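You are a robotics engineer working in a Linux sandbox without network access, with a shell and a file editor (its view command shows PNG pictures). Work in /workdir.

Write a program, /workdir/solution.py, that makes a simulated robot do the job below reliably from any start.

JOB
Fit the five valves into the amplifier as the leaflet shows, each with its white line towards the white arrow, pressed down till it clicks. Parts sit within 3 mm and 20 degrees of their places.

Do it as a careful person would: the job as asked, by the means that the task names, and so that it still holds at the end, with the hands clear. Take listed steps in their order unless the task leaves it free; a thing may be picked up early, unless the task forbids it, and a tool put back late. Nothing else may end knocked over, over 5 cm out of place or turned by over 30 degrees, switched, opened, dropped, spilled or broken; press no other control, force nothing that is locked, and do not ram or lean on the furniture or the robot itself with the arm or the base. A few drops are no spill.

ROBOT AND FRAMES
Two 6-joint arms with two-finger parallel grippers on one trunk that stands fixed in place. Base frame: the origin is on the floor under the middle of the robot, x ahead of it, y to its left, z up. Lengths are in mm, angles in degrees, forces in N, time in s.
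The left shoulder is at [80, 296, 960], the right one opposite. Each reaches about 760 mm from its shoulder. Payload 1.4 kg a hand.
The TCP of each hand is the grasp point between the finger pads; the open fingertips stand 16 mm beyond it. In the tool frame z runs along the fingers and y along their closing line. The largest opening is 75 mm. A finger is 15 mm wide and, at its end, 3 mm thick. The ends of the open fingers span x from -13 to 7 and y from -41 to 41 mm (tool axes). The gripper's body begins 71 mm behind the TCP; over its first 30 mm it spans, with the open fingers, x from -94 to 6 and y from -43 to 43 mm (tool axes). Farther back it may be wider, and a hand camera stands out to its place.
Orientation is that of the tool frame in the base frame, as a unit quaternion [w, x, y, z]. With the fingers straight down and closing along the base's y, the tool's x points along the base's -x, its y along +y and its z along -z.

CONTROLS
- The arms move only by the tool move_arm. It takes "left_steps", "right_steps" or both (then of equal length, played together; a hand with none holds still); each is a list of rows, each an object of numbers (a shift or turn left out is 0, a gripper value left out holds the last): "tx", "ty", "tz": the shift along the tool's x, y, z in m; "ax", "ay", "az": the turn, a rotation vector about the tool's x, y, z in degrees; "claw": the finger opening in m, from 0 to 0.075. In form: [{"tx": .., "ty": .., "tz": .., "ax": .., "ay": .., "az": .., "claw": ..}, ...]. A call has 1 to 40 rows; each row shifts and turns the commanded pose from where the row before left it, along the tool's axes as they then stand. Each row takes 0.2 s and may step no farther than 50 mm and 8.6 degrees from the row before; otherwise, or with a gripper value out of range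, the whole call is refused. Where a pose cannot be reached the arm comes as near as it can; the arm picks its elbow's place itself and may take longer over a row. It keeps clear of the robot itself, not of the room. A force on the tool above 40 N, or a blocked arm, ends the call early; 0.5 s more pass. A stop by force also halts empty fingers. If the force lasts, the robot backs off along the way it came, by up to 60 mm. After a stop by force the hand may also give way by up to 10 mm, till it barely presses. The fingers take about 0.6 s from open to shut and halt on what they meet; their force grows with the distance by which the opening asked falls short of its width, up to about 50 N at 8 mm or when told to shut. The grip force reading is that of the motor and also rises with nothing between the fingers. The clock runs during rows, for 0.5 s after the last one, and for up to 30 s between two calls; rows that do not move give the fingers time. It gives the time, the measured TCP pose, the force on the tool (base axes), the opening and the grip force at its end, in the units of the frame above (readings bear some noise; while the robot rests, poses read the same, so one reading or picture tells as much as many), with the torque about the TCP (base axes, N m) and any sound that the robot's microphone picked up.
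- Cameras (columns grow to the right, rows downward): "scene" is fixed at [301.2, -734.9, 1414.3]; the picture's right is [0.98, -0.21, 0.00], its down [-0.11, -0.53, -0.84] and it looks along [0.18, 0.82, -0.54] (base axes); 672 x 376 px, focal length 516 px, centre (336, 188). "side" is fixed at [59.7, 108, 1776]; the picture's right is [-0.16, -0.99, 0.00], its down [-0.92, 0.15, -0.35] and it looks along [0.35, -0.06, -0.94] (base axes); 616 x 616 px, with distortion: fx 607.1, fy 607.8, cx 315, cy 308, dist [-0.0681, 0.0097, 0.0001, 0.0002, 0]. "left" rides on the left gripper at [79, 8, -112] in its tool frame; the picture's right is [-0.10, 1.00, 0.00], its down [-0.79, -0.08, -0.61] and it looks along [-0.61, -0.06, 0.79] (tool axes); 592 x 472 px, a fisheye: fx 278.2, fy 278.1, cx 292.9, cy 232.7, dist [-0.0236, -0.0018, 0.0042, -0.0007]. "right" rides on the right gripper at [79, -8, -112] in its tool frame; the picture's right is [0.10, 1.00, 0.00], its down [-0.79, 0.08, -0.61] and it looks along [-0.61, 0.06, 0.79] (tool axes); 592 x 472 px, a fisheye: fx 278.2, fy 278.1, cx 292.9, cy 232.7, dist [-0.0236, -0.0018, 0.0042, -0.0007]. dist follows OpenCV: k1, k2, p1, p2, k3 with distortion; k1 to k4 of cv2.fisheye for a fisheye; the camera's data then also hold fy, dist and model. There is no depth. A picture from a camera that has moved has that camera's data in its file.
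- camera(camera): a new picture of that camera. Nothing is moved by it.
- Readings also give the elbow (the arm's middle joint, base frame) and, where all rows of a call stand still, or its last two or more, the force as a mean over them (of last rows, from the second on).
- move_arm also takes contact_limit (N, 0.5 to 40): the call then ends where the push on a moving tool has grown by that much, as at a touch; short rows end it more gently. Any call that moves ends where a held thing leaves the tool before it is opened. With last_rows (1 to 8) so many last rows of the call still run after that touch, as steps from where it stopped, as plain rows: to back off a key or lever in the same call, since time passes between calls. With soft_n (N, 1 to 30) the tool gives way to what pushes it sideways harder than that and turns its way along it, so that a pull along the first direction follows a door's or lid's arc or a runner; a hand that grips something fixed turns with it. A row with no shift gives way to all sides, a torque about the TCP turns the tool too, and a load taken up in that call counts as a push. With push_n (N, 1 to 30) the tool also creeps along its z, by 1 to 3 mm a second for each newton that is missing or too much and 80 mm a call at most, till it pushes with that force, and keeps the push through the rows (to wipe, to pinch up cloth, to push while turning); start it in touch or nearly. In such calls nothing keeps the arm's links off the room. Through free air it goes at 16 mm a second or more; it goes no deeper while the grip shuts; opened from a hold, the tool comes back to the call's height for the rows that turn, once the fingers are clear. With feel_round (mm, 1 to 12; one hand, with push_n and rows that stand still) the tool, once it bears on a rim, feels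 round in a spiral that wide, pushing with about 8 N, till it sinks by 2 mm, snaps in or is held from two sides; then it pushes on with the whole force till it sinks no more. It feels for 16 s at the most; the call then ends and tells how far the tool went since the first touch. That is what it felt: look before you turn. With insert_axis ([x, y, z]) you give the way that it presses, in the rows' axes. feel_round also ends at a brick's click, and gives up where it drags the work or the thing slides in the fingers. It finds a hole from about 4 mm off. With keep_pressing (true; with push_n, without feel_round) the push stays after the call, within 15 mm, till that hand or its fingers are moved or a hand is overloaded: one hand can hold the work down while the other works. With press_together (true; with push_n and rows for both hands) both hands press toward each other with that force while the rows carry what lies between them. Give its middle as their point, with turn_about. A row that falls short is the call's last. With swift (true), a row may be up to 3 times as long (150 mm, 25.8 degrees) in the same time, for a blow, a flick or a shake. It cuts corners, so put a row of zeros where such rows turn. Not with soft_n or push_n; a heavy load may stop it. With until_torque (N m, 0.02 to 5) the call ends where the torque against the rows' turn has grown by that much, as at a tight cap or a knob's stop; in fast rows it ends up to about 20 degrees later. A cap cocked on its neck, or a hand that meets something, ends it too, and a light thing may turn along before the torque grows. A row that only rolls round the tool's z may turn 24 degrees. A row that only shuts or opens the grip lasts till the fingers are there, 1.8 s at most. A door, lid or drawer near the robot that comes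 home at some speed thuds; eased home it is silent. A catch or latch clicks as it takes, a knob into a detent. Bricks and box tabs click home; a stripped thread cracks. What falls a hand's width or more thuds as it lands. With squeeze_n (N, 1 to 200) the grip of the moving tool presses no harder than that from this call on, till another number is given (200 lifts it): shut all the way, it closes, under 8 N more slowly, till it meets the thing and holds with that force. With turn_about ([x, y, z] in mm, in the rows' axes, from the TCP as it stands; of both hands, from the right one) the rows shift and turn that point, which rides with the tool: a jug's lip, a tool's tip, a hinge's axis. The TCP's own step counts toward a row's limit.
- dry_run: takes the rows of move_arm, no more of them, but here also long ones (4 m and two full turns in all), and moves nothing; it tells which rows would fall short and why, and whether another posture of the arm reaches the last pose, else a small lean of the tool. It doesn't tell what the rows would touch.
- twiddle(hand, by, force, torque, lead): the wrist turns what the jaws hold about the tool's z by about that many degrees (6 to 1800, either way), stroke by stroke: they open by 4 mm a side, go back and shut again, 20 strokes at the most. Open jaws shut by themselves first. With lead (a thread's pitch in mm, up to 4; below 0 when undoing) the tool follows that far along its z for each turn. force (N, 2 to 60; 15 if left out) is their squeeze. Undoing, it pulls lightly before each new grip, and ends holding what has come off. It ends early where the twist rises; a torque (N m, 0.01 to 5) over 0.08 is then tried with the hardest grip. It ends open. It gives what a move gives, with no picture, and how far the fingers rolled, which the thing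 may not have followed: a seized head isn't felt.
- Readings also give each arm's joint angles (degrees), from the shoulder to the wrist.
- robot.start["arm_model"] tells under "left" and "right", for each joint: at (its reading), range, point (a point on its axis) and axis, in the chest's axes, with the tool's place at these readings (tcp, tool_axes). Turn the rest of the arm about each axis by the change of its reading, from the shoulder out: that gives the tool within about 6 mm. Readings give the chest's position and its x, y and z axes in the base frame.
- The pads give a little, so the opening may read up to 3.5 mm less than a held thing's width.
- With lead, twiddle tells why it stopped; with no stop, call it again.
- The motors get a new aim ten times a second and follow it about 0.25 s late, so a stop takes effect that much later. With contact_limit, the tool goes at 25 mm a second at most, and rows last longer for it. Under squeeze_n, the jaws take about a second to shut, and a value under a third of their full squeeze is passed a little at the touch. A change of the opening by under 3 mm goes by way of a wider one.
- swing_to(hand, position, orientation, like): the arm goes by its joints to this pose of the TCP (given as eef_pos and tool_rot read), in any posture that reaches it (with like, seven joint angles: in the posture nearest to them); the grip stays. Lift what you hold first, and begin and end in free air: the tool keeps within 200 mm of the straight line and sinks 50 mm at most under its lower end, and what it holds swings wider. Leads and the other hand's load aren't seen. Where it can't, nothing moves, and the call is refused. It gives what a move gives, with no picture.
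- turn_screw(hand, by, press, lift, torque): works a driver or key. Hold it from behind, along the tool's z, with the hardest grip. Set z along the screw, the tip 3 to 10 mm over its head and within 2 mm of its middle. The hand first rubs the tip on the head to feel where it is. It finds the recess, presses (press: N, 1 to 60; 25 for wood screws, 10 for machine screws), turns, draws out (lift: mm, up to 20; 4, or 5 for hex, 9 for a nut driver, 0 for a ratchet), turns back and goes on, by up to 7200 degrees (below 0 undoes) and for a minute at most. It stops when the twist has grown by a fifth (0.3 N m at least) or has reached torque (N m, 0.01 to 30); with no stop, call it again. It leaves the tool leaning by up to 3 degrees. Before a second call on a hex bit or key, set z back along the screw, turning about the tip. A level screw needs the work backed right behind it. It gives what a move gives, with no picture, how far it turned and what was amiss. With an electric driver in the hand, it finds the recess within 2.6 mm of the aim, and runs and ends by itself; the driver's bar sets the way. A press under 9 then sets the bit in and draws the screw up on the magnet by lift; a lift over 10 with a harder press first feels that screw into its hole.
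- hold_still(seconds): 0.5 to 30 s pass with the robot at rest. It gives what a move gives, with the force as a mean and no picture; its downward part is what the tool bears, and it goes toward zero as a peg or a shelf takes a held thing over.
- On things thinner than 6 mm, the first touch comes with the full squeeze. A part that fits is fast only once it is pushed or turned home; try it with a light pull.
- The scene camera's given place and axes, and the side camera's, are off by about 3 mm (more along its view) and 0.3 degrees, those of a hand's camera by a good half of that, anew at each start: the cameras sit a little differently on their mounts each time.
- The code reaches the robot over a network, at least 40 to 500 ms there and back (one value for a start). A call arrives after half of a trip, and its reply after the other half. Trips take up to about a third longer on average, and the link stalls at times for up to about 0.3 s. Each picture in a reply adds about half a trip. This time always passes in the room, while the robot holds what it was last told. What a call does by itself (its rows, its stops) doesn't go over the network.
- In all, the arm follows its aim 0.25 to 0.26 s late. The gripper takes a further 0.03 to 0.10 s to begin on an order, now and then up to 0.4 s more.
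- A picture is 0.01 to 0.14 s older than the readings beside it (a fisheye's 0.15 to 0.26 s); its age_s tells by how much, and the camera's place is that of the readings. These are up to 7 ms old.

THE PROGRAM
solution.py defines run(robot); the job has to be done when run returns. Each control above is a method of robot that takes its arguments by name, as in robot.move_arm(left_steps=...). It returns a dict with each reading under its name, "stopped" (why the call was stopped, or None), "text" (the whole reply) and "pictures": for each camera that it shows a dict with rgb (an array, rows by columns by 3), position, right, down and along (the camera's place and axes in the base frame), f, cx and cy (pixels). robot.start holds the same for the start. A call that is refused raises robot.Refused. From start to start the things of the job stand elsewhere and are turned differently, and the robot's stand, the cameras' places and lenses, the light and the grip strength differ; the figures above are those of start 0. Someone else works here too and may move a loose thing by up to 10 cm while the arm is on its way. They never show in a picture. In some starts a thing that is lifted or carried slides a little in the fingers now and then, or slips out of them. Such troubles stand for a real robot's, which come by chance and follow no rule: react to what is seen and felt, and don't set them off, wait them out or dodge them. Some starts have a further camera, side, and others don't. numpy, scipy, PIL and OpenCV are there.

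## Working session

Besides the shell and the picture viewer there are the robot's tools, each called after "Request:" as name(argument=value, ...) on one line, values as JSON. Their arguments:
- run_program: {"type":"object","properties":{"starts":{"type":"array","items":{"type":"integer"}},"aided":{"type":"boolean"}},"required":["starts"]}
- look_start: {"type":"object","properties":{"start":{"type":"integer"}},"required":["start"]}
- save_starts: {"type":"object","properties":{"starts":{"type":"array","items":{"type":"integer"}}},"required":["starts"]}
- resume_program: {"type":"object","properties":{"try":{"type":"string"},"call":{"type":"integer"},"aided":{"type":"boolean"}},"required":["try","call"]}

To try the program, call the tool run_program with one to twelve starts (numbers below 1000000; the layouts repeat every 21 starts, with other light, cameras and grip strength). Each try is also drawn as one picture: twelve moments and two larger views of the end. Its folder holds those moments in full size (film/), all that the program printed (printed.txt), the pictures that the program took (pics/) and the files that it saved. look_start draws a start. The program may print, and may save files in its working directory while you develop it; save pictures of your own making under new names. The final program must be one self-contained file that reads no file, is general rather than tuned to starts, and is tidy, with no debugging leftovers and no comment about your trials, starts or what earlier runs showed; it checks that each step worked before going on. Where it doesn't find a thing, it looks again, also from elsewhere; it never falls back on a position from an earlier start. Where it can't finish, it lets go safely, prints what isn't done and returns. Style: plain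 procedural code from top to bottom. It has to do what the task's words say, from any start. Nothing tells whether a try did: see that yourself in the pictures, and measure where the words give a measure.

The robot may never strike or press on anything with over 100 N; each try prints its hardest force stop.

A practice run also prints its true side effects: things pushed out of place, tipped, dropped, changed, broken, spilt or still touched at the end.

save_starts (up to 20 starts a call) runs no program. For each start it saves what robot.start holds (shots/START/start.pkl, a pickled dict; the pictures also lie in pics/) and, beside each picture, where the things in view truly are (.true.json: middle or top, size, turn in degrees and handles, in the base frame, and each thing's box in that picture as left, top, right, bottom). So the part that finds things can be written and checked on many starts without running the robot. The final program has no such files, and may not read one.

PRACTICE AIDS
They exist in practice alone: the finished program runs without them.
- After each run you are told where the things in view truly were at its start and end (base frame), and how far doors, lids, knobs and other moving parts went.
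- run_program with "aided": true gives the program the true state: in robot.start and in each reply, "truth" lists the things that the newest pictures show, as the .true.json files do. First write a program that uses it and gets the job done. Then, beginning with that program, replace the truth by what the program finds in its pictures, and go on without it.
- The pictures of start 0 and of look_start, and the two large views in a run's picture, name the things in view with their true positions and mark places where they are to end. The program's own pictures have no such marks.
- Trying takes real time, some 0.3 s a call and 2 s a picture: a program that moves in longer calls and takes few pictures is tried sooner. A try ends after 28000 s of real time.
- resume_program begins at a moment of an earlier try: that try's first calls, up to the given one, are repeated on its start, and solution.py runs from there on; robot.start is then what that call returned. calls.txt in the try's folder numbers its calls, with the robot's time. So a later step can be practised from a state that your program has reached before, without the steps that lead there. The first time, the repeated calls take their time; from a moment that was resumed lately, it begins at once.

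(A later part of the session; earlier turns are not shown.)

```bash
cd /workdir && cat src/a_head.py src/b_arms.py src/c_picture.py
```

```text
"""Fit five valves into the amplifier, in the leaflet's order, white lines towards the arrows.

Lengths are in mm and angles in degrees, in the robot's base frame. All seeing is done with the
two hand cameras, by fitting outline models of the amplifier and the valves to their pictures.
"""
from itertools import product

import cv2
import numpy as np
from scipy.optimize import least_squares
from scipy.spatial.transform import Rotation

UP = np.array([0.0, 0.0, 1.0])
CAMERA = np.array([79.0, 0.0, -112.0])  # a hand's camera in its tool frame
SQUEEZE = 8  # fingers are told to shut only this far beyond a valve's width, so as not to flick one that slips
TABLE, RACK_TOP, RACK_SEAT, CHASSIS = 760.0, 788.0, 781.0, 812.8

# The sockets V1 to V5: the valve that the leaflet shows in each, and its place along the row.
ORDER = ["small", "small", "power", "power", "rectifier"]
SOCKET_Y = [100.0, 58.0, 8.0, -44.0, -97.0]
RING = {"small": (820.0, 11.5, 7.07), "power": (824.2, 16.1, 10.6), "rectifier": (824.2, 16.1, 10.6)}

# Each valve from its pins up. Outlines are (height, radius) along the glass, the getter dome, the base and the
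# plates; rims are the circles of dome, mica discs and base. line is the white line on the side (from, to, radius,
# half width), stripe its continuation over the top, and plain the evidence at which it counts as seen. tint is the
# range of the base's warmth, lying the height of the middle and the slope of the axis when it lies on its side.
SHAPE = {
    "small": dict(
        height=56, radius=10.5, width=19.8, grip=46, lying=(10.5, 0), tint=(-0.15, 0.15), plain=0.19,
        outlines=[[(9, 10.65), (46, 10.5), (50, 9.7), (54, 7)], [(47, 8.5), (50, 7.8), (53, 5)], [(21, 6.95), (35, 6.9)]],
        rims=[(45.8, 8.9), (37.6, 8.8), (18.7, 8.9), (7.5, 8.6)],
        line=(9.1, 45, 10.2, 1.35), stripe=[(47, 10.3), (50, 9.7), (52.3, 8.5), (54, 7), (55.2, 4.8)]),
    "power": dict(
        height=87, radius=16, width=27.6, grip=72, lying=(15, -2), tint=(0.25, 0.7), plain=0.35,
        outlines=[[(35, 14.6), (75, 14.3), (82, 11), (86, 5.6)], [(77.5, 13), (81, 10.4), (84.5, 6.6)],
                  [(13, 15.5), (33, 15.9)], [(45, 9.5), (60, 9.4)]],
        rims=[(78.3, 12.1), (66.6, 11.9), (39.4, 12), (32.6, 14.3), (13.2, 15.5)],
        line=(12.1, 32.6, 15.9, 2), stripe=[(78.5, 13), (82, 11), (84, 8.7), (86, 5.6), (86.7, 3)]),
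    "rectifier": dict(
        height=108, radius=21.5, width=41, grip=74, lying=(22, 6), tint=(-0.15, 0.2), plain=0.35,
        outlines=[[(35, 14.7), (48, 17.5), (62, 20.6), (72, 21.2), (84, 18.8), (94, 16.4), (101, 12.5)],
                  [(100, 12.5), (104, 9.3), (107, 6.4)], [(14, 15.7), (33, 15.7)], [(46, 11.8), (84, 11.6)]],
        rims=[(100.4, 12), (89.1, 12.3), (39.8, 11.5), (33.7, 14.6), (13.4, 15.4)],
        line=(12.7, 33.5, 16, 1.9), stripe=[(103, 11), (104.5, 9.5), (106, 7.5), (107.2, 5.2), (107.8, 3)]),
}


# ---------------------------------------------------------------- geometry

def spin(vector):
    """The rotation matrix of a rotation vector in degrees."""
    return Rotation.from_rotvec(np.array(vector, float), degrees=True).as_matrix()


def spin_of(matrix):
    return Rotation.from_matrix(matrix).as_rotvec(degrees=True)


def rx(angle):
    c, s = np.cos(np.radians(angle)), np.sin(np.radians(angle))
    return np.array([[1, 0, 0], [0, c, -s], [0, s, c]])


def ry(angle):
    c, s = np.cos(np.radians(angle)), np.sin(np.radians(angle))
    return np.array([[c, 0, s], [0, 1, 0], [-s, 0, c]])


def rz(angle):
    c, s = np.cos(np.radians(angle)), np.sin(np.radians(angle))
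    return np.array([[c, -s, 0], [s, c, 0], [0, 0, 1]])


def unit(v):
    return v / (np.linalg.norm(v, axis=-1, keepdims=True) + 1e-9)


def heading(angle):
    """The level unit vector (or vectors) of a compass angle."""
    a = np.radians(angle)
    return np.stack([np.cos(a), np.sin(a), 0 * a], -1)


def bearing(v):
    return np.degrees(np.arctan2(v[1], v[0]))


def wrap(angle):
    return (angle + 180) % 360 - 180


def tool(azimuth, tilt):
    """Fingers leaning from straight down towards the azimuth, closing level."""
    return rz(azimuth) @ ry(180 - tilt)


def azimuth_of(R):
    return bearing(R[:, 1]) - 90


def tilt_of(R):
    return np.degrees(np.arccos(np.clip(-R[2, 2], -1, 1)))


def align(a, b):
    """The smallest rotation that takes direction a to direction b."""
    normal = np.cross(a, b)
    return spin(unit(normal) * np.degrees(np.arctan2(np.linalg.norm(normal), a @ b)))


# ---------------------------------------------------------------- the arms

SIDE = {"left": 1, "right": -1}
LOWEST, HIGHEST = np.array([-148, -88, 24, -88, 2, -118]), np.array([173, 118, 153, 88, 178, 118])
STIFFNESS = np.array([80, 80, 80, 10, 10, 10])  # N m per radian
JOB = {}  # the robot, its newest readings, the arms, and all that has been found on the table


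def forward(hand, q):
    """The tool's pose at six joint angles."""
    s = SIDE[hand]
    R = rz(-s * q[0])
    p = (60, 300 * s, 960) + R @ (20, 0, 0)
    for bend, link in ((q[1], (0, 0, 264)), (q[2] - 90, (245, 0, 60)), (q[3], (74, 0, 0))):
        R = R @ ry(bend)
        p = p + R @ link
    R = R @ rz(s * (q[4] - 90)) @ rx(-s * q[5])
    return p + R @ (166.3, 0, -44), R @ ry(90)


def inverse(hand, p, R):
    """The joint angles for a pose of the tool; out of reach, those of the stretched arm."""
    s, upper, fore = SIDE[hand], 264, np.hypot(245, 60)
    wrist = p - R @ (44, 0, 166.3) - (60, 300 * s, 960)
    M = rz(-bearing(wrist)) @ R @ ry(-90)
    pitch, yaw = bearing((M[0, 0], -M[2, 0])), np.degrees(np.arcsin(np.clip(M[1, 0], -1, 1)))
    roll = bearing((rz(-yaw) @ ry(-pitch) @ M)[1:, 1])
    out = np.hypot(*wrist[:2]) - 20 - 74 * np.cos(np.radians(pitch))
    up = wrist[2] + 74 * np.sin(np.radians(pitch))
    d = np.clip(np.hypot(out, up), 40, upper + fore - 0.01)
    lift = bearing((up, out)) - np.degrees(np.arccos((upper ** 2 + d * d - fore ** 2) / (2 * upper * d)))
    elbow = 180 + bearing((245, 60)) - np.degrees(np.arccos((upper ** 2 + fore ** 2 - d * d) / (2 * upper * fore)))
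    return np.array([-s * bearing(wrist), lift, elbow, pitch - lift - elbow + 90, 90 + s * yaw, -s * roll])


def margin(q):
    """The degrees left to the nearest joint limit; those of the stretching elbow gain little reach, and count half."""
    return min(((q - LOWEST) * (1, 1, 0.5, 1, 1, 1)).min(), (HIGHEST - q).min())


def shoulder(arm):
    return np.array([60, 300 * SIDE[arm["hand"]], 960])


def reading(arm, name):
    return JOB["readings"][arm["hand"] + "_" + name]


def read_pose(arm):
    w, x, y, z = reading(arm, "tool_rot")
    return np.array(reading(arm, "eef_pos"), float), Rotation.from_quat([x, y, z, w]).as_matrix()


def read_joints(arm):
    return np.delete(reading(arm, "joint angles"), 2)


def play(q):
    """The degrees by which each joint trails its command; the shoulder's friction grows with its load."""
    return np.array([0.24, 0.85 + np.sin(np.radians(abs(q[1]))), 0.72, 0.72, 0.6, 0.55])


def true_pose(arm, q=None):
    """Where the tool really is: the readings, corrected by the arm's calibration and its latest sighting."""
    p, R = forward(arm["hand"], (read_joints(arm) if q is None else q) + arm["offsets"][:6])
    return p + arm["offsets"][6:] + arm["shift"], arm["twist"] @ R


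def joints_for(arm, p, R):
    return inverse(arm["hand"], p - arm["offsets"][6:] - arm["shift"], arm["twist"].T @ R) - arm["offsets"][:6]


def within_reach(arm, p, R):
    """Joint angles for a pose, which is drawn in if the arm would be too stretched, or out if too folded."""
    way = unit((shoulder(arm) - p) * (1, 1, 0)) * np.sign(90 - joints_for(arm, p, R)[2])
    for drawn in range(0, 200, 2):
        q = joints_for(arm, p + drawn * way, R)
        if LOWEST[2] + 12 < q[2] < HIGHEST[2] - 6:
            break
    return np.clip(q, LOWEST + 5, HIGHEST - 5)


def calibrate():
    """Fit the amplifier's place and each arm's joint offsets and base shift to all sightings so far."""
    amp, arms = JOB["amp"], JOB["arms"]

    def misfit(x):
        amp.update(xy=x[:2], yaw=x[2])
        parts = []
        for arm, offsets in zip(arms, x[3:].reshape(2, 9)):
            arm.update(offsets=offsets, shift=np.zeros(3), twist=np.eye(3))
            parts.append(offsets / (1, 1.5, 2, 2.5, 2.5, 2.5, 4, 4, 4))
            for q, place, attitude in arm["sightings"]:
                p, R = true_pose(arm, q)
                parts += [(p - on_amp(amp, place)) / 3, spin_of(R @ (rz(x[2]) @ attitude).T)]
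        return np.concatenate(parts)

    guess = np.r_[amp["xy"], amp["yaw"], arms[0]["offsets"], arms[1]["offsets"]]
    misfit(least_squares(misfit, guess, loss="soft_l1", f_scale=2, x_scale="jac", max_nfev=8).x)


def play_rows(arm, rows, **options):
    """Run rows of one arm; False if it fell short, or if the robot stopped, which resets the aim of both arms."""
    for i in range(0, len(rows), 40):
        JOB["readings"] = JOB["robot"].move_arm(**{arm["hand"] + "_steps": rows[i:i + 40]}, **options)
        JOB["clicked"] |= "snap" in str(JOB["readings"].get("heard"))
        if JOB["readings"]["stopped"] or "out of reach" in JOB["readings"]["text"]:
            for each in JOB["arms"] if JOB["readings"]["stopped"] else [arm]:
                each.update(aim=read_pose(each), adrift=True)
            return False
    return True


def command(arm, path, rest=3):
    """Aim at joint angles one after the other, and rest at the last."""
    rows = []
    for q in path:
        (p0, R0), (p, R) = arm["aim"], forward(arm["hand"], q)
        turn = spin_of(R0.T @ R)
        n = 1 + int(max(np.linalg.norm(p - p0) / 45, np.linalg.norm(turn) / 8))
        for i in range(n):
            shift = (p - p0) @ R0 @ spin(turn * i / n) / n / 1000
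            rows.append(dict(zip(("tx", "ty", "tz", "ax", "ay", "az"), map(float, [*shift, *turn / n]))))
        arm["aim"] = (p, R)
    return play_rows(arm, rows + [{}] * rest)


def follow(arm, path, rest=3):
    """Go through joint angles, leading each joint by its play so that it really gets there."""
    way = np.clip(np.diff([read_joints(arm), *path], axis=0) / 0.08, -1, 1)
    if not command(arm, path + arm["trim"] + play(path[-1]) * way, rest):
        return False
    missed = path[-1] - read_joints(arm)
    if rest and np.abs(missed).max() < 1:
        arm["trim"] = np.clip(arm["trim"] + 0.15 * missed * np.abs(way[-1]), -0.6, 0.6)
    return True


def straight(arm, start, end, pace):
    """Joint angles along the straight line between two poses."""
    (p0, R0), (p, R) = start, end
    turn = spin_of(R @ R0.T)
    n = 1 + int(max(np.linalg.norm(p - p0) / pace, np.linalg.norm(turn) * 4 / pace))
    return [within_reach(arm, p0 + s * (p - p0), spin(s * turn) @ R0) for s in np.arange(1, n + 1) / n]


def glide(arm, p, R, pace=8, tries=1):
    """Go straight to a pose nearby; further tries take out what the readings show to be left."""
    for _ in range(tries):
        if not follow(arm, np.array(straight(arm, true_pose(arm), (p, R), pace))):
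            return False
        if np.linalg.norm(true_pose(arm)[0] - p) < 0.6:
            break
    return True


def rise(arm, height, pace=8):
    p, R = true_pose(arm)
    return glide(arm, p + height * UP, R, pace)


def travel(arm, p, R):
    """Go up, across and down to a pose, no higher than what stands in between asks for."""
    start, things = true_pose(arm), obstacles(stray=0 if arm["load"] else 80)
    for level in np.arange(max(start[0][2], p[2]), 1100, 15).tolist() + [1100]:
        top, over = (np.r_[start[0][:2], level], start[1]), (np.r_[p[:2], level], R)
        a, b = within_reach(arm, *top), within_reach(arm, *over)
        across = np.linspace(a, b, 2 + int(np.max(np.abs(b - a) / (3.5, 3.5, 3.5, 6, 6, 6))))
        points = np.vstack([hand_points(arm, reading(arm, "gripper_width")), load_points(arm)])
        if all(clearance(points, *true_pose(arm, q), things) > 20 for q in across):
            break
    if not follow(arm, np.array(straight(arm, start, top, 20)), rest=0):
        return False
    if arm["adrift"]:
        # After a stop the robot's aim is known only roughly; a swing sets it anew.
        x, y, z, w = Rotation.from_matrix(arm["aim"][1]).as_quat().tolist()
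        try:
            JOB["readings"] = JOB["robot"].swing_to(hand=arm["hand"], position=arm["aim"][0].tolist(), orientation=[w, x, y, z])
            arm["adrift"] = False
        except JOB["robot"].Refused:
            pass
    return follow(arm, np.array([*across[1:], *straight(arm, over, (p, R), 15)]))


def park(arm):
    side = SIDE[arm["hand"]]
    p = np.array([330.0, 440 * side, 1030])
    return np.linalg.norm(true_pose(arm)[0] - p) < 50 or travel(arm, p, tool(25 * side, 25))


def set_opening(arm, width):
    return play_rows(arm, [{"claw": float(min(width, 75)) / 1000}] * 6, squeeze_n=40)


def leaning(arm, q, force):
    """The aim at which the soft joints, held at q, press down with this force (N)."""
    p = forward(arm["hand"], q)[0]
    levers = np.array([forward(arm["hand"], q + np.degrees(1e-4) * e)[0] - p for e in np.eye(6)]) / 0.1
    return q + np.degrees(levers @ -UP * force / STIFFNESS)


def bend(arm, q, force):
    """The angle by which the aim strays from the tool when it presses down; from about 20 the robot soon stops."""
    return np.linalg.norm(spin_of(forward(arm["hand"], leaning(arm, q, force))[1] @ forward(arm["hand"], q)[1].T))


def sinking(arm, p, R):
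    """The aim that makes the hand sink to a pose, with the joints' play taken up."""
    q = joints_for(arm, p, R)
    return q + arm["trim"] + play(q) * np.clip((q - joints_for(arm, p + UP, R)) / 0.04, -1, 1)

# ---------------------------------------------------------------- pictures

def project(cam, points):
    d = (points - cam["p"]) @ cam["R"]
    r = np.hypot(d[..., 0], d[..., 1]) + 1e-9
    t = np.arctan2(r, d[..., 2])
    k, t2 = cam["k"], np.minimum(t * t, 2.0)
    scale = t * (1 + t2 * (k[0] + t2 * (k[1] + t2 * (k[2] + t2 * k[3])))) / r
    return d[..., :2] * scale[..., None] * cam["f"] + cam["c"]


def sample(image, uv):
    """The image's values at pixel positions (rows of them); zero outside."""
    uv = uv.astype(np.float32)
    return np.concatenate([cv2.remap(image, uv[i:i + 30000], None, cv2.INTER_LINEAR)
                           for i in range(0, len(uv), 30000)])


def blur(image, sigma):
    return cv2.GaussianBlur(image, (0, 0), sigma)


def slopes(image):
    return np.dstack([cv2.Scharr(image, cv2.CV_32F, 1, 0), cv2.Scharr(image, cv2.CV_32F, 0, 1)]) / 32


def moved(cam, shift, turn, about):
    Q = spin(turn)
    return dict(cam, p=Q @ (cam["p"] - about) + about + shift, R=Q @ cam["R"])


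def finger_points(opening, side, steps):
    """Points along the four edges of a finger, in the tool frame."""
    return np.array([(x, side * (opening / 2 + y), 16 - 64 * s) for s in np.linspace(0, 1, steps)
                     for x in (7 - 3 * s, -13 - 52 * s) for y in (0, 3 + 27 * s)])


def hand_parts(opening):
    """The corners of the two fingers, the gripper's body and its camera, in the tool frame."""
    body = [(x, y, z) for x in (-94, 6) for y in np.linspace(-75, 75, 7) for z in (-71, -110)]
    camera = [(x, y, z) for x in (0, 100) for y in (-28, 28) for z in (-100, -140)]
    return [finger_points(opening, 1, 5), finger_points(opening, -1, 5), np.array(body), np.array(camera)]


def hide(cam, parts):
    """Leave out of a picture what lies within the hulls of these sets of points."""
    free = np.ones(cam["free"].shape, np.uint8)
    for part in parts:
        cv2.fillConvexPoly(free, cv2.convexHull(project(cam, part).astype(np.int32)), 0)
    cam["free"] = cam["free"] * cv2.erode(free, np.ones((3, 3)), borderValue=0)
    cam["clear"] = cv2.erode(cam["free"], np.ones((7, 7)))


def develop(picture, tcp, rot, opening):
    """A camera record with the maps that the models are fitted to."""
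    u, _, v = np.linalg.svd(np.array([picture["right"], picture["down"], picture["along"]], float).T)
    cam = dict(p=np.array(picture["position"], float), R=u @ v, k=picture["dist"], tcp=tcp,
               f=np.array([picture["f"], picture["fy"]]), c=np.array([picture["cx"], picture["cy"]]))
    rgb = blur(picture["rgb"].astype(np.float32), 0.6)
    cam["free"] = cv2.circle(np.zeros(rgb.shape[:2], np.float32), [int(x) for x in cam["c"]], 291, 1, -1)
    hide(cam, [part @ rot.T + tcp for part in hand_parts(opening)[:3]])
    cam["grey"] = rgb.mean(2)
    cam["light"] = np.log(cam["grey"] + 12)
    cam["warmth"] = blur((rgb[..., 0] - rgb[..., 2]) / (rgb[..., 0] + rgb[..., 2] + 10), 0.5)
    cam["warmth"] -= np.median(cam["warmth"][(cam["free"] == 0) & (cam["grey"] > 20)])  # the hand itself is neutral grey
    # Edge strength by direction, as a doubled angle, so that an edge counts whichever side is brighter.
    level = ((cam["grey"] + 12) / blur(cam["grey"] + 12, 2.0))[..., None]
    g = np.stack([slopes(cam["light"]) * level, 3.5 * slopes(cam["warmth"]) * level ** 2])
    energy = (g ** 2).sum((0, 3))
    field = np.dstack([(g[..., 0] ** 2 - g[..., 1] ** 2).sum(0), 2 * (g[..., 0] * g[..., 1]).sum(0)])
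    cam["edges"] = field * (cam["free"] / (energy * 0.5 + blur(energy, 2.0) + 0.03 ** 2))[..., None]
    return cam


def from_above(cam, image, low, high, z, step):
    """The image laid on a level plane: rows along x, columns along y."""
    x, y = np.meshgrid(np.arange(low[0], high[0], step), np.arange(low[1], high[1], step), indexing="ij")
    return sample(image, project(cam, np.dstack([x, y, np.full(x.shape, z)])))


# ---------------------------------------------------------------- the amplifier

def on_amp(amp, local):
    """Base-frame points from points given by the row of sockets (x back, y along it, z as in the base)."""
    return np.asarray(local, float) @ rz(amp["yaw"]).T + (*amp["xy"], 0)


def socket_top(amp, index):
    return on_amp(amp, (0, SOCKET_Y[index], RING[ORDER[index]][0]))


def socket_hull(amp, index):
    top, outer, _ = RING[ORDER[index]]
    return np.vstack([on_amp(amp, (0, SOCKET_Y[index], z)) + (outer + 0.7) * heading(np.arange(0, 360, 30)) for z in (CHASSIS, top)])


def amp_edges(amp, eye):
    """Rows of (point, direction along the edge, direction to its brighter side) seen from the eye."""
    def arc(centre, radius, angles, sign):
        return np.hstack([centre + radius * heading(angles), heading(angles + 90), sign * heading(angles)])

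    def segment(a, b, n, bright):
        a, b = np.array(a), np.array(b)
        along = np.linspace(0.2, 0.8, n)[:, None] * (b - a)
        return np.hstack([a + along, np.tile([*unit(b - a), *bright], (n, 1))])

    eye = (eye - (*amp["xy"], 0)) @ rz(amp["yaw"])
    rows = [segment((-38.5, -195, 809.5), (-38.5, 195, 809.5), 24, (0, 0, -1))]
    for i, y in enumerate(SOCKET_Y):
        top, outer, bore = RING[ORDER[i]]
        facing = bearing(eye - (0, y, 0))
        rows.append(arc((0, y, CHASSIS), outer, facing + np.arange(-75, 76, 15), -1))
        if i >= amp["filled"]:
            rows.append(arc((0, y, top), outer, facing + np.arange(0, 360, 15), -1))
            rows.append(arc((0, y, top), bore, facing + np.arange(0, 360, 20), 1))
        tip, left, right = (-18.4, y, CHASSIS), (-34.3, y + 5.3, CHASSIS), (-34.3, y - 5.3, CHASSIS)
        rows += [segment(tip, left, 5, (0, -1, 0)), segment(tip, right, 5, (0, 1, 0)),
                 segment(left, right, 3, (1, 0, 0))]
    rows, turn = np.vstack(rows), rz(amp["yaw"]).T
    return on_amp(amp, rows[:, :3]), rows[:, 3:6] @ turn, rows[:, 6:] @ turn


def edge_normals(cam, points, along, bright):
    uv = project(cam, points)
    normal = unit(project(cam, points + 0.1 * along) - uv)[:, ::-1] * (-1, 1)
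    return uv, normal * np.sign(((project(cam, points + 0.1 * bright) - uv) * normal).sum(1))[:, None]


def register(cam, amp, valves, reach):
    """The camera, moved to where the amplifier's edges say it is, and the share of them that fit."""
    model = amp_edges(amp, cam["p"])
    uv, normal = edge_normals(cam, *model)
    seen = sample(cam["free"], uv[None])[0] > 0.99
    for valve in valves:
        seen &= sight_gap(cam["p"], valve, model[0]) > 0
    if seen.sum() < 60:
        return cam, 0.0
    model, uv, normal = [m[seen] for m in model], uv[seen], normal[seen]
    g = slopes(cam["light"])
    g = blur(g / (np.linalg.norm(g, axis=2, keepdims=True) + 0.04), 1.2) * cam["free"][..., None]
    shifts, middle, best = np.mgrid[-reach:reach:1.5, -reach:reach:1.5].reshape(2, -1).T, uv.mean(0), -np.inf
    for roll in np.arange(-1, 1.1, 0.25 if reach > 20 else 1) * reach / 10:
        for size in 1 + np.arange(-1, 1.1, 0.5 if reach > 20 else 1) * reach / 800:
            posed = middle + size * (uv - middle) @ rz(roll)[:2, :2]
            match = np.einsum("spk,pk->s", sample(g, posed[::2] + shifts[:, None]), normal[::2])
            if match.max() > best:
                best, target = match.max(), posed + shifts[match.argmax()]
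    weight, x = np.ones(len(uv)), np.zeros(6)

    def misfit(x):
        off = project(moved(cam, x[:3], x[3:], cam["tcp"]), model[0]) - target
        return np.r_[(off * normal).sum(1) * weight, x[:3] / 12, x[3:] / 3]

    x = least_squares(misfit, x).x
    for search in (4, 3, 2, 1.5, 1.5):
        uv, normal = edge_normals(moved(cam, x[:3], x[3:], cam["tcp"]), *model)
        steps = np.arange(-search - 1.5, search + 1.51, 0.25)
        profile = sample(cam["grey"], uv[:, None] + steps[:, None] * normal[:, None])
        rise, steps = profile[:, 4:] - profile[:, :-4], steps[2:-2]
        peak = (rise * np.exp(-0.5 * (steps / (search + 0.5)) ** 2)).argmax(1)
        height = rise[np.arange(len(uv)), peak]
        top = (np.maximum(rise - 0.6 * height[:, None], 0) + 1e-9) * (np.abs(steps - steps[peak, None]) <= 1.25)
        target, weight = uv + normal * (top @ steps / top.sum(1))[:, None], height > 4
        x = least_squares(misfit, x, loss="cauchy", f_scale=0.2 + 0.2 * search, max_nfev=12).x
    fitted = dict(moved(cam, x[:3], x[3:], cam["tcp"]), tcp=cam["tcp"] + x[:3], share=seen.mean())
    return fitted, np.mean(weight & (np.abs(misfit(x)[:-6]) < 0.6))


def spot_amp(cam):
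    """Search a picture for the row of five white rings."""
    low, best = np.array([350.0, -450.0]), (-1, None)
    plan = from_above(cam, cam["light"], low, (850, 300), 821, 2)
    plan = np.minimum(cv2.morphologyEx(plan, cv2.MORPH_TOPHAT, np.ones((7, 7))), 0.5)
    plan *= from_above(cam, cam["free"], low, (850, 300), 821, 2)
    for yaw in range(-40, 41, 4):
        for size in (0.88, 0.92, 0.96, 1, 1.04, 1.08, 1.12):
            pattern = np.zeros((141, 141), np.float32)
            for y, kind in zip(SOCKET_Y, ORDER):
                centre = [int(round(v)) for v in 70 + size * y / 2 * heading(yaw + 90)[1::-1]]
                for radius, value in ((RING[kind][1] + 8, -0.4), (RING[kind][1], 1.2), (RING[kind][2] - 1, -1)):
                    cv2.circle(pattern, centre, int(round(size * radius / 2)), value, -1)
            match = cv2.filter2D(plan, -1, pattern / np.abs(pattern).sum())
            if match.max() > best[0]:
                xy = low + 2 * np.array(np.unravel_index(match.argmax(), match.shape))
                best = (match.max(), dict(xy=xy, yaw=float(yaw)))
    return best[1]
```

```bash
cd /workdir && cat src/d_valve.py src/e_plan.py
```

```text
# ---------------------------------------------------------------- valves in pictures

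def outline_samples(kind, spacing):
    """Rows of (height, radius, slope of the radius) along a valve's outlines, and of (height, radius, angle)
    along the near halves of its rims."""
    sides, rims = [], []
    for line in SHAPE[kind]["outlines"]:
        for (z0, r0), (z1, r1) in zip(line, line[1:]):
            n = max(1, round(np.hypot(z1 - z0, r1 - r0) / spacing))
            sides += [(z0 + s * (z1 - z0), r0 + s * (r1 - r0), (r1 - r0) / (z1 - z0)) for s in (np.arange(n) + 0.5) / n]
    for z, r in SHAPE[kind]["rims"]:
        rims += [(z, r, a) for a in np.linspace(-1.3, 1.3, round(3.5 * r / spacing))]
    return np.array(sides), np.array(rims)


def body_edges(cam, kind, feet, axes, spacing):
    """Points on a valve's edges, the edges' directions there and whether they show, for many poses at once."""
    sides, rims = outline_samples(kind, spacing)
    height = ((cam["p"] - feet) * axes).sum(1, keepdims=True)
    level = cam["p"] - feet - height * axes
    towards, feet, axes = unit(level)[:, None], feet[:, None], axes[:, None]
    cosine = (sides[:, 1] + sides[:, 2] * (height - sides[:, 0])) / np.linalg.norm(level, axis=1, keepdims=True)
    edge = np.arccos(np.clip(cosine, -1, 1))
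    angle = np.hstack([edge, -edge, np.tile(rims[:, 2], (len(feet), 1))])[..., None]
    z, r, slope = np.vstack([sides, sides, rims]).T[..., None]
    out = np.cos(angle) * towards + np.sin(angle) * np.cross(axes, towards)
    points, n = feet + z * axes + r * out, 2 * len(sides)
    along = np.hstack([np.cross(out - slope * axes, points - cam["p"])[:, :n], np.cross(axes, out[:, n:])])
    return points, unit(along), np.hstack([np.abs(cosine) < 1] * 2 + [np.ones((len(feet), len(rims)))])


def line_edges(kind, feet, axes, lines):
    """The same for the sides and ends of the white line."""
    low, high, radius, half = SHAPE[kind]["line"]
    rows = [(z, y, 1) for z in np.linspace(low + 1.5, high - 1.5, 10) for y in (-half, half)]
    rows += [(z, y, 0) for z in ((low, low) if kind == "small" else (low, high)) for y in (-half / 2, 0, half / 2)]
    z, y, upright = np.array(rows).T[..., None]
    axes, across = axes[:, None], np.cross(axes, lines)[:, None]
    points = (feet + radius * lines)[:, None] + z * axes + y * across
    return points, upright * axes + (1 - upright) * across, np.ones(points.shape[:2])


def edge_match(cam, field, points, along):
    """Where points lie in the picture, and how well it shows edges of the given directions there."""
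    uv = project(cam, points)
    e, (x, y) = sample(field, uv), np.moveaxis(unit(project(cam, points + 0.1 * along) - uv), -1, 0)
    return uv, e[..., 0] * (y * y - x * x) - e[..., 1] * 2 * x * y


def view_axes(cam, point):
    """The directions across and up the picture at a point, and that of the ray to it."""
    ray = unit(point - cam["p"])
    across = unit(np.cross(ray, UP))
    return np.array([across, np.cross(across, ray), ray])


def facing(cam, foot, axis, line):
    """The cosine of the angle round a valve from its line to the camera."""
    return line @ unit(np.cross(np.cross(axis, cam["p"] - foot), axis))


def fit_valve(cams, kind, foot, axis, spread, lean, line=None, effort=1.0):
    """The foot, axis and line near a guess that fit the pictures best, and how well. spread (mm) and lean
    (degrees) hold, as three rows each, the directions in which the guess may be off, and by how much."""
    random, centre = np.random.default_rng(0), 0.6 * SHAPE[kind]["height"]
    mean, scatter = np.zeros(7), np.eye(7)
    fields = [cam["edges"] * cam["free"][..., None] for cam in cams]
    lined = [line is not None and facing(cam, foot, axis, line) > 0.5 for cam in cams]
    for count, softness in [(1500, 1.6), (400, 1.2), (300, 0.8)] + [(200, 0.6)] * 2 + [(150, 0.5)] * 7:
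        x = mean + random.standard_normal((int(effort * count), 7)) @ scatter
        axes = unit(axis + np.cross(np.radians(x[:, 3:6] @ lean), axis))
        feet, score = foot + centre * (axis - axes) + x[:, :3] @ spread, 0
        if any(lined):
            lines = unit(np.cross(np.cross(axes, line + 0.1 * x[:, 6:] * np.cross(axis, line)), axes))
        for cam, field, line_shows in zip(cams, fields, lined):
            edges = [body_edges(cam, kind, feet, axes, 2.5)] + ([line_edges(kind, feet, axes, lines)] if line_shows else [])
            points, along, shown = map(np.hstack, zip(*edges))
            uv, match = edge_match(cam, blur(field, softness), points, along)
            clear = sample(cam["clear"], uv.mean(0)[None])
            score = score + (match * shown * clear).sum(1) / max(clear.sum(), 0.5 * clear.size) / len(cams)
        best = np.argsort(0.002 * (x ** 2).sum(1) - score)[:20]
        mean = x[best[:8]].mean(0)
        scatter = np.linalg.cholesky(1.3 * np.cov(x[best].T) + 0.15 * scatter.T @ scatter).T
    best = best[:8]
    return feet[best].mean(0), unit(axes[best].mean(0)), unit(lines[best].mean(0)) if any(lined) else line, score[best[0]]


def line_evidence(cam, kind, foot, axis):
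    """Directions all round a valve, and how much the picture speaks for the white line running along each.
    The line is brighter than what is beside it and, unlike a glint or a gap between the plates, even all along."""
    low, high, radius, half = SHAPE[kind]["line"]
    lines, evidence = heading(np.arange(0, 360, 2)) @ align(UP, axis).T, 0
    side = [(z, radius) for z in np.linspace(low + 2, high - 1.5, 16)]
    for path, weight in ((np.array(side), 1), (np.array(SHAPE[kind]["stripe"]), 0.5)):
        (z, r), (dz, dr) = path.T[..., None], unit(np.gradient(path, axis=0)).T[..., None]
        points, normals = foot + z * axis + r * lines[:, None], dz * lines[:, None] - dr * axis
        aside = (half + 1.2) * np.cross(axis, lines)[:, None]
        left, centre, right = [sample(cam["light"], project(cam, points + s * aside)) for s in (-1, 0, 1)]
        shown = np.clip(((normals * unit(cam["p"] - points)).sum(2) - 0.15) / 0.3, 0, 1) * sample(cam["clear"], project(cam, points))
        contrast = np.clip(centre - 0.7 * np.maximum(left, right) - 0.3 * np.minimum(left, right), -0.1, 0.6)
        unevenness = np.minimum(np.abs(np.gradient(centre, axis=1)), 0.3)
        evidence = evidence + weight * (shown * (0.1 + contrast - 2 * unevenness)).mean(1)
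    return lines, np.mean([np.roll(evidence, i) for i in range(-2, 3)], 0)


def wrong_colour(cam, valve):
    """By how much the base and the grey plates of a supposed valve are off their colours."""
    kind, foot, axis, excess = valve["kind"], valve["foot"], valve["axis"], 0
    for heights, (low, high) in (((15, 28), SHAPE[kind]["tint"]), ((38, SHAPE[kind]["height"] - 8), (-0.13, 0.14))):
        centres = foot + np.linspace(*heights, 8)[:, None, None] * axis
        points = centres + 0.7 * SHAPE[kind]["radius"] * heading(np.arange(0, 360, 45)) @ align(UP, axis).T
        near_side = ((points - centres) * (cam["p"] - foot)).sum(2) > 0
        warmth = np.median(sample(cam["warmth"], project(cam, points))[near_side])
        excess += max(0, low - warmth, warmth - high)
    return excess


def resting_feet(kind, places, axis):
    """The feet of valves that stand or lie with their middles over places."""
    floor, half = floor_at(places), SHAPE[kind]["height"] / 2
    level = np.where(floor == RACK_TOP, RACK_SEAT, floor) + half if axis[2] > 0.7 else floor + SHAPE[kind]["lying"][0]
    return np.c_[places, level] - half * axis


def lying_axes(kind, directions):
    return unit(heading(np.array(directions)) + np.tan(np.radians(SHAPE[kind]["lying"][1])) * UP)


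def rough_scores(cam, kind, feet, axis):
    points, along, shown = body_edges(cam, kind, feet, np.tile(axis, (len(feet), 1)), 6)
    return (edge_match(cam, blur(cam["edges"], 1.6), points, along)[1] * shown).mean(1)


def fit_resting(cam, kind, foot, axis, depth, effort=1.0):
    """Fit a valve that stands or lies still, within a few millimetres across the ray and depth along it."""
    spread = view_axes(cam, foot + axis * SHAPE[kind]["height"] / 2) * [[2.5], [2.5], [depth]]
    lean = np.diag((0.7, 0.7, 0 if axis[2] > 0.7 else 4))
    foot, axis, _, score = fit_valve([cam], kind, foot, axis, spread, lean, None, effort)
    return dict(kind=kind, foot=foot, axis=axis, score=score)


def spot_valves(cam, kind, places):
    """The likeliest poses, standing or lying, of a kind of valve at any of the places."""
    greyness, found = (blur(cam["warmth"], 12) - blur(cam["warmth"], 2.5) + 1) * cam["clear"], []
    for axes, budget in ((UP[None], 3000), (lying_axes(kind, range(0, 360, 10)), 600)):
        middles = resting_feet(kind, places, axes[0]) + axes[0] * SHAPE[kind]["height"] / 2
        chosen = places[np.argsort(-sample(greyness, project(cam, middles)[:, None])[:, 0])[:budget]]
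        scores = np.array([rough_scores(cam, kind, resting_feet(kind, chosen, axis), axis) for axis in axes])
        for _ in range(3 if len(axes) == 1 else 4):
            way, i = np.unravel_index(scores.argmax(), scores.shape)
            valve = fit_resting(cam, kind, resting_feet(kind, chosen[i:i + 1], axes[way])[0], axes[way], 4, effort=0.35)
            found.append(dict(valve, eye=cam["p"], score=valve["score"] - 0.8 * wrong_colour(cam, valve)))
            scores[np.ix_(axes @ axes[way] > 0, np.linalg.norm(chosen - chosen[i], axis=1) < 20)] = -1
    return [valve for valve in found if valve["score"] > 0.3]


def sight_gap(eye, valve, points):
    """How far outside a valve's outline the lines of sight from the eye through points pass."""
    shape = SHAPE[valve["kind"]]
    centres = valve["foot"] + np.linspace(14, shape["height"] - 10, 12)[:, None] * valve["axis"] - eye
    return np.linalg.norm(np.cross(centres, unit(points - eye)[..., None, :]), axis=-1).min(-1) - shape["radius"]


def agreed_valves(sightings, known):
    """Add to the known valves those on which the sightings from several places agree best."""
    def support(a):
        alike = [b for b in sightings if b["kind"] == a["kind"] and a["axis"] @ b["axis"] > 0.9
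                 and np.linalg.norm(middle(a) - middle(b)) < 22]
        votes = sum(b["score"] - (0.28 if standing(a) else 0.32) for b in alike) + 0.1 * a["score"]
        return votes * (0.7 if a["kind"] == "small" else 1)

    valves = list(known)
    while True:
        sightings = [s for s in sightings if sum(v["kind"] == s["kind"] for v in valves) < ORDER.count(s["kind"])
                     and not any(sight_gap(s["eye"], v, middle(s)) < 5 or np.linalg.norm(middle(v) - middle(s)) < 28 for v in valves)]
        best = max(sightings, key=support, default=None)
        if best is None or support(best) < 0.13:
            return valves
        valves.append(dict(kind=best["kind"], foot=best["foot"], axis=best["axis"], line=None, hints=0, sure=False, seated=False))


def spot_rack(cams):
    """Search pictures for the rack: a board of light wood."""
    low, high = np.array([200.0, -450.0]), (850, 650)
    plans = np.array([[from_above(cam, image, low, high, RACK_TOP, 4) for image in
                       (cam["clear"], cam["light"] + 3 * np.minimum(cam["warmth"], 0.23))] for cam in cams])
    plan = (plans[:, 0] * plans[:, 1]).sum(0) / (plans[:, 0].sum(0) + 1e-6)
    plan = np.where(plans[:, 0].sum(0) > 0.5, plan, np.median(plan[plan > 0])).astype(np.float32)
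    (x, y), best = np.mgrid[-140:141:4, -140:141:4], (0.2, None)
    for yaw in range(-90, 90, 2):
        c, s, _ = heading(yaw)
        out = np.maximum(np.abs(c * x + s * y) - 75, np.abs(c * y - s * x) - 95)
        inner, outer = (out < 0) & (out > -25), (out > 0) & (out < 20)
        match = cv2.filter2D(plan, -1, inner / inner.sum() - outer / outer.sum())
        if match.max() > best[0]:
            best = (match.max(), dict(xy=low + 4 * np.array(np.unravel_index(match.argmax(), match.shape)), yaw=yaw))
    return best[1]


# ---------------------------------------------------------------- planning

AZIMUTHS, TILTS = np.arange(-180, 180, 10), (20, 25, 30, 35, 40, 45, 50, 55, 60)
# Places in front of the sockets for setting a valve down and picking it up again, and the cost of doing so,
# which is higher towards the table's edge.
SPOTS = [(x, y, cost) for x, cost in ((-105, 8), (-140, 9), (-175, 12)) for y in (-70, 10, 90)]


def standing(valve):
    return valve["axis"][2] > 0.7


def middle(valve):
    return valve["foot"] + valve["axis"] * SHAPE[valve["kind"]]["height"] / 2


def other(arm):
    return JOB["arms"][arm["hand"] == "left"]


def seated_valves():
    amp = JOB["amp"]
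    return [dict(kind=ORDER[i], foot=on_amp(amp, (0, SOCKET_Y[i], CHASSIS)), axis=UP, seated=True)
            for i in range(amp["filled"] if amp else 0)]


def resting_valves():
    return seated_valves() + [valve for valve in JOB["valves"] if all(valve is not arm["load"] for arm in JOB["arms"])]


def floor_at(places):
    """The height of what a valve would rest on at places: the table, the rack or the chassis."""
    floor = np.full(len(places), TABLE)
    for thing, centre, half, top in ((JOB["rack"], (0, 0), (75, 95), RACK_TOP), (JOB["amp"], (22, 0), (62, 125), CHASSIS)):
        if thing:
            floor[np.all(np.abs((places - thing["xy"]) @ rz(thing["yaw"])[:2, :2] - centre) < half, 1)] = top
    return floor


def obstacles(without=None, stray=0):
    """Rounded blocks standing on the table, as rows of (x, y, yaw, half length, half width, rounding, top).
    Loose valves are widened by stray, in case they have been moved."""
    rows = [(0, 0, 0, 135, 380, 0, 900)]
    if JOB["amp"]:
        for x, half_x, half_y, top in ((22, 76, 126, 825), (70, 28, 126, 872), (330, 180, 230, 1080)):
            rows.append((*on_amp(JOB["amp"], (x, 0, 0))[:2], JOB["amp"]["yaw"], half_x, half_y, 0, top))
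    if JOB["rack"]:
        rows.append((*JOB["rack"]["xy"], JOB["rack"]["yaw"], 75, 95, 0, RACK_TOP))
    for valve in resting_valves():
        if valve is not without:
            height, radius = SHAPE[valve["kind"]]["height"], SHAPE[valve["kind"]]["radius"]
            half, top = (0, valve["foot"][2] + height - 3) if standing(valve) else (height / 2 - 8, middle(valve)[2] + radius)
            rows.append((*middle(valve)[:2], bearing(valve["axis"]), half, 0, radius + stray * (not valve["seated"]), top))
    return np.array(rows, float)


def hand_points(arm, opening):
    """The hand as rows of (x, y, z, radius) in the tool frame."""
    fingers = np.vstack([finger_points(opening, side, 6) for side in (1, -1)])
    body = [(x, y, z, 5) for x in (-90, -65, -40, -20, 2) for z, half in ((-75, 60), (-105, 72))
            for y in np.linspace(-half, half, 7)]
    camera = [(x, 8 * SIDE[arm["hand"]], -118, 20 if x == 79 else 12) for x in (25, 50, 79)]
    return np.vstack([np.c_[fingers, np.zeros(len(fingers))], body, camera, (-44, 0, -166, 45)])


def load_points(arm):
    if arm["load"] is None:
        return np.zeros((0, 4))
    shape, (foot, axis, _) = SHAPE[arm["load"]["kind"]], arm["grasp"]
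    return np.array([(*(foot + z * axis), shape["radius"]) for z in np.linspace(10, shape["height"] - 10, 5)])


def clearance(points, p, R, things):
    """The least gap between balls that ride with a pose and the table or the things on it."""
    x, y, z = (points[:, :3] @ R.T + p).T[..., None]
    x, y, (c, s, _) = x - things[:, 0], y - things[:, 1], heading(things[:, 2]).T
    beside = np.hypot(np.maximum(np.abs(c * x + s * y) - things[:, 3], 0),
                      np.maximum(np.abs(c * y - s * x) - things[:, 4], 0)) - things[:, 5]
    gap = np.hypot(np.maximum(beside, 0), np.maximum(z - things[:, 6], 0)).min(1)
    return min((gap - points[:, 3]).min(), 6 + 3 * (z[:, 0] - points[:, 3] - TABLE).min())


def pose_cost(arm, p, R, opening, things, least=7):
    """How awkward a pose is for joints and surroundings; infinite where it cannot be taken."""
    room = margin(joints_for(arm, p, R))
    if room >= 10:
        room = min(room, margin(joints_for(arm, p + 30 * UP, R)) + 3)
    gap = clearance(hand_points(arm, opening), p, R, things) if room >= 10 else -1
    if gap < least:
        return np.inf
    tried = sum(a is arm and np.linalg.norm(p - p0) < 30 and np.sum(R * R0) > 2.95 for a, p0, R0 in JOB["tried"])
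    return (max(0, 24 - room) / 8) ** 2 + (max(0, least + 15 - gap) / 8) ** 2 + 5 * tried


def grasp_cost(arm, kind, centre, p, R, things, least=7):
    """The same for the open hand at a valve, whose middle its camera has to see."""
    cost = pose_cost(arm, p, R, open_width(kind), things, least)
    if cost < np.inf:
        gap = clearance(np.c_[np.linspace(p + R @ CAMERA, centre, 16)[:-2], np.zeros(14)], 0, np.eye(3), things)
        cost += (max(0, 14 - gap) / 5) ** 2 if gap > 3 else np.inf
    return cost


def socket_cost(arm, p, R, opening, things):
    """The same for the hand that presses a valve home. Its camera must face the white line, the other hand needs
    room to look on from its side, and the soft arm needs room to lean into the push."""
    aside = SIDE[arm["hand"]] * wrap(azimuth_of(R) - JOB["amp"]["yaw"])
    cost = pose_cost(arm, p, R, opening, things, least=0.5) if -57 <= aside <= 27 else np.inf
    if cost < np.inf:
        q = joints_for(arm, p, R)
        excess = (bend(arm, q, 15) - 14) / 3, (62 - q[2]) / 6, (-30 - aside) / 10, (aside + 5) / 10, (32 - tilt_of(R)) / 8
        cost += (np.maximum(excess, 0) ** 2).sum() if margin(leaning(arm, q, 15)) >= 8 else np.inf
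    return cost


def open_width(kind):
    return min(75, SHAPE[kind]["width"] + 36)


def upright_costs(kind, foot, things, socket=False):
    """The cost of holding an upright valve at a place, by arm, tilt and azimuth."""
    p, costs = foot + SHAPE[kind]["grip"] * UP, np.zeros((2, len(TILTS), len(AZIMUTHS)))
    for a, t, z in np.ndindex(costs.shape):
        arm, R = JOB["arms"][a], tool(AZIMUTHS[z], TILTS[t])
        if socket:
            costs[a, t, z] = socket_cost(arm, p, R, SHAPE[kind]["width"] + 6, things)
        else:
            costs[a, t, z] = grasp_cost(arm, kind, foot + SHAPE[kind]["height"] / 2 * UP, p, R, things) + ((TILTS[t] - 42) / 20) ** 2
    return costs


def free_spots(things, radius):
    spots = [(on_amp(JOB["amp"], (x, y, TABLE)), cost) for x, y, cost in SPOTS]
    return [(foot, cost) for foot, cost in spots if clearance(np.array([(0, 0, 25, 0)]), foot, np.eye(3), things) > radius]


def onward_costs(places):
    """The cost of the best way on for a valve in the hand, by arm, tilt, lacking turn and azimuth."""
    best = np.min([costs for _, costs in places], 0)
    return np.min([np.roll(best, (turn, -turn), (2, 3)) for turn in range(len(AZIMUTHS))], 0)


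def routes(valve, index):
    """Where an upright valve can go next, the socket first, each place with the cost of all the rest
    of the way: by arm, tilt, the turn that the valve still lacks there, and the hand's azimuth."""
    things, kind, seat = obstacles(valve), valve["kind"], socket_top(JOB["amp"], index)
    arrive = upright_costs(kind, np.r_[seat[:2], CHASSIS], things, socket=True)
    places = [(seat, arrive[:, :, None] + np.where(np.arange(len(AZIMUTHS)) == 0, 0, np.inf)[:, None])]
    spots = [(foot, cost, upright_costs(kind, foot, things)[:, :, None]) for foot, cost in free_spots(things, 30)]
    for _ in range(3):
        onward, places = onward_costs(places), places[:1]
        for foot, cost, costs in spots:
            rest = np.minimum((costs + onward).min((0, 1, 3)), 200)
            rest += np.clip(np.maximum(np.roll(rest, 1), np.roll(rest, -1)) - rest, 0, 10) / 2
            places.append((foot, cost + costs + rest[:, None]))
    return places


def lacking_turn(line):
    """The steps of azimuth by which a white line has to be turned to face the arrow."""
    return round((JOB["amp"]["yaw"] + 180 - bearing(line)) / 10) % len(AZIMUTHS)


def plan_upright(valve, places):
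    """The cost, arm and tool attitude for picking up a standing valve."""
    onward = np.minimum(onward_costs(places)[:, :, lacking_turn(valve["line"])], 300)
    costs = upright_costs(valve["kind"], valve["foot"], obstacles(valve)) + onward
    a, t, z = np.unravel_index(costs.argmin(), costs.shape)
    return costs.min(), JOB["arms"][a], tool(AZIMUTHS[z], TILTS[t])


def plan_insert(arm, index):
    """The cost of taking the held valve to a socket, and the way its line is to face there."""
    foot, arrow, things = on_amp(JOB["amp"], (0, SOCKET_Y[index], CHASSIS)), JOB["amp"]["yaw"] + 180, obstacles()
    cost, turn = min((socket_cost(arm, *carry_pose(arm, foot, UP, heading(arrow + turn)), SHAPE[ORDER[index]]["width"], things)
                      + (turn / 3) ** 2, turn) for turn in range(-8, 9, 2))
    return cost, heading(arrow + turn)


def plan_staging(arm, places):
    """The cost of standing the held valve on the best of the spots, the spot, and the way its line is to face there."""
    _, axis, line = arm["grasp"]
    R, n = true_pose(arm)[1], len(AZIMUTHS)
    R = align(R @ axis, UP) @ R
    a, t = int(arm["hand"] == "right"), np.argmin(np.abs(tilt_of(R) - TILTS))
    z, lacking = round((azimuth_of(R) - AZIMUTHS[0]) / 10), lacking_turn(R @ line)
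    return min(((costs[a, t, (lacking - turn) % n, (z + turn) % n], foot, heading(bearing(R @ line) + 10 * turn))
                for foot, costs in places[1:] for turn in range(n)), key=lambda option: option[0], default=(np.inf, None, None))


def grip_point(valve):
    p = valve["foot"] + valve["axis"] * SHAPE[valve["kind"]]["grip"]
    if not standing(valve):
        p += (23 - SHAPE[valve["kind"]]["lying"][0]) * UP
    return p


def plan_lying(valve):
    """The cost, arm and tool attitude for picking up a lying valve, and where to lay it down again, as
    (middle, direction), if no hand can take it where it lies in the one way that lets it be stood up."""
    things, kind = obstacles(valve), valve["kind"]
    ahead = SHAPE[kind]["grip"] - SHAPE[kind]["height"] / 2

    def cost(arm, centre, direction, flip, tilt):
        floor = floor_at(centre[None, :2])[0]
        p, higher = np.r_[(centre + ahead * heading(direction))[:2], floor + 23], things[things[:, 6] > floor + 15]
        return grasp_cost(arm, kind, np.r_[centre[:2], p[2]], p, tool(direction + flip, tilt), higher, least=6) + (tilt / 40) ** 2

    beds = [(handling + min(max(cost(arm, foot, direction + off, 0, -30) for off in (-8, 8)) for arm in JOB["arms"]), i, direction, foot)
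            for i, (foot, handling) in enumerate(free_spots(things, 65)) for direction in AZIMUTHS]
    beds = sorted(bed for bed in beds if bed[0] < np.inf)[:40]
    options, here = [(np.inf, None, None, None)], (middle(valve), bearing(valve["axis"]))
    for arm in JOB["arms"]:
        options.append((cost(arm, *here, 0, -30), arm, tool(here[1], -30), None))
        for flip in (0, 180):
            for tilt in range(-30, 51, 8):
                first = cost(arm, *here, flip, tilt)
                options += [(first + cost(arm, foot, direction, flip, tilt) + rest, arm, tool(here[1] + flip, tilt), (foot, direction))
                            for rest, _, direction, foot in beds if first < np.inf]
    return min(options, key=lambda option: option[0])


def hands_apart(arm, p, R):
    """The gap between a hand at this pose and the other hand, where that holds a valve."""
    if other(arm)["load"] is None:
        return np.inf
    a, b, (there, attitude) = hand_points(arm, 75), hand_points(other(arm), 50), true_pose(other(arm))
    distances = np.linalg.norm((a[:, :3] @ R.T + p)[:, None] - (b[:, :3] @ attitude.T + there), axis=2)
    return (distances - a[:, 3:] - b[:, 3]).min()


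def view_pose(arm, target, azimuth, distance, tilt):
    """A pose near the wanted one from which the hand's camera has the target in the clear part of its picture."""
    things, least, best = obstacles(), np.inf, None
    around = [valve for valve in resting_valves() if np.hypot(*(middle(valve) - target)[:2]) > 25]
    changes = np.array(list(product(range(-90, 91, 10), range(-14, 22, 7), (0, 30, 60), (0, -35, 35))))
    for cost, turn, lean, back, squint in sorted(zip(((changes / (15, 7, 35, 25)) ** 2).sum(1), *changes.T)):
        if cost >= least:
            break
        eye = target - (distance + back) * tool(azimuth + turn, tilt + lean) @ (-0.26, 0, 0.966)
        R = tool(azimuth + turn + squint, tilt + lean)
        p = eye - R @ CAMERA
        cost += sum(30 * np.clip(1 - sight_gap(eye, valve, target) / 17, 0, 1) ** 2
                    for valve in around if (target - middle(valve)) @ (target - eye) > 0)
        cost += pose_cost(arm, p, R, 75, things, least=12) if hands_apart(arm, p, R) > 50 else np.inf
        if cost < least:
            least, best = cost, (p, R)
    return best
```

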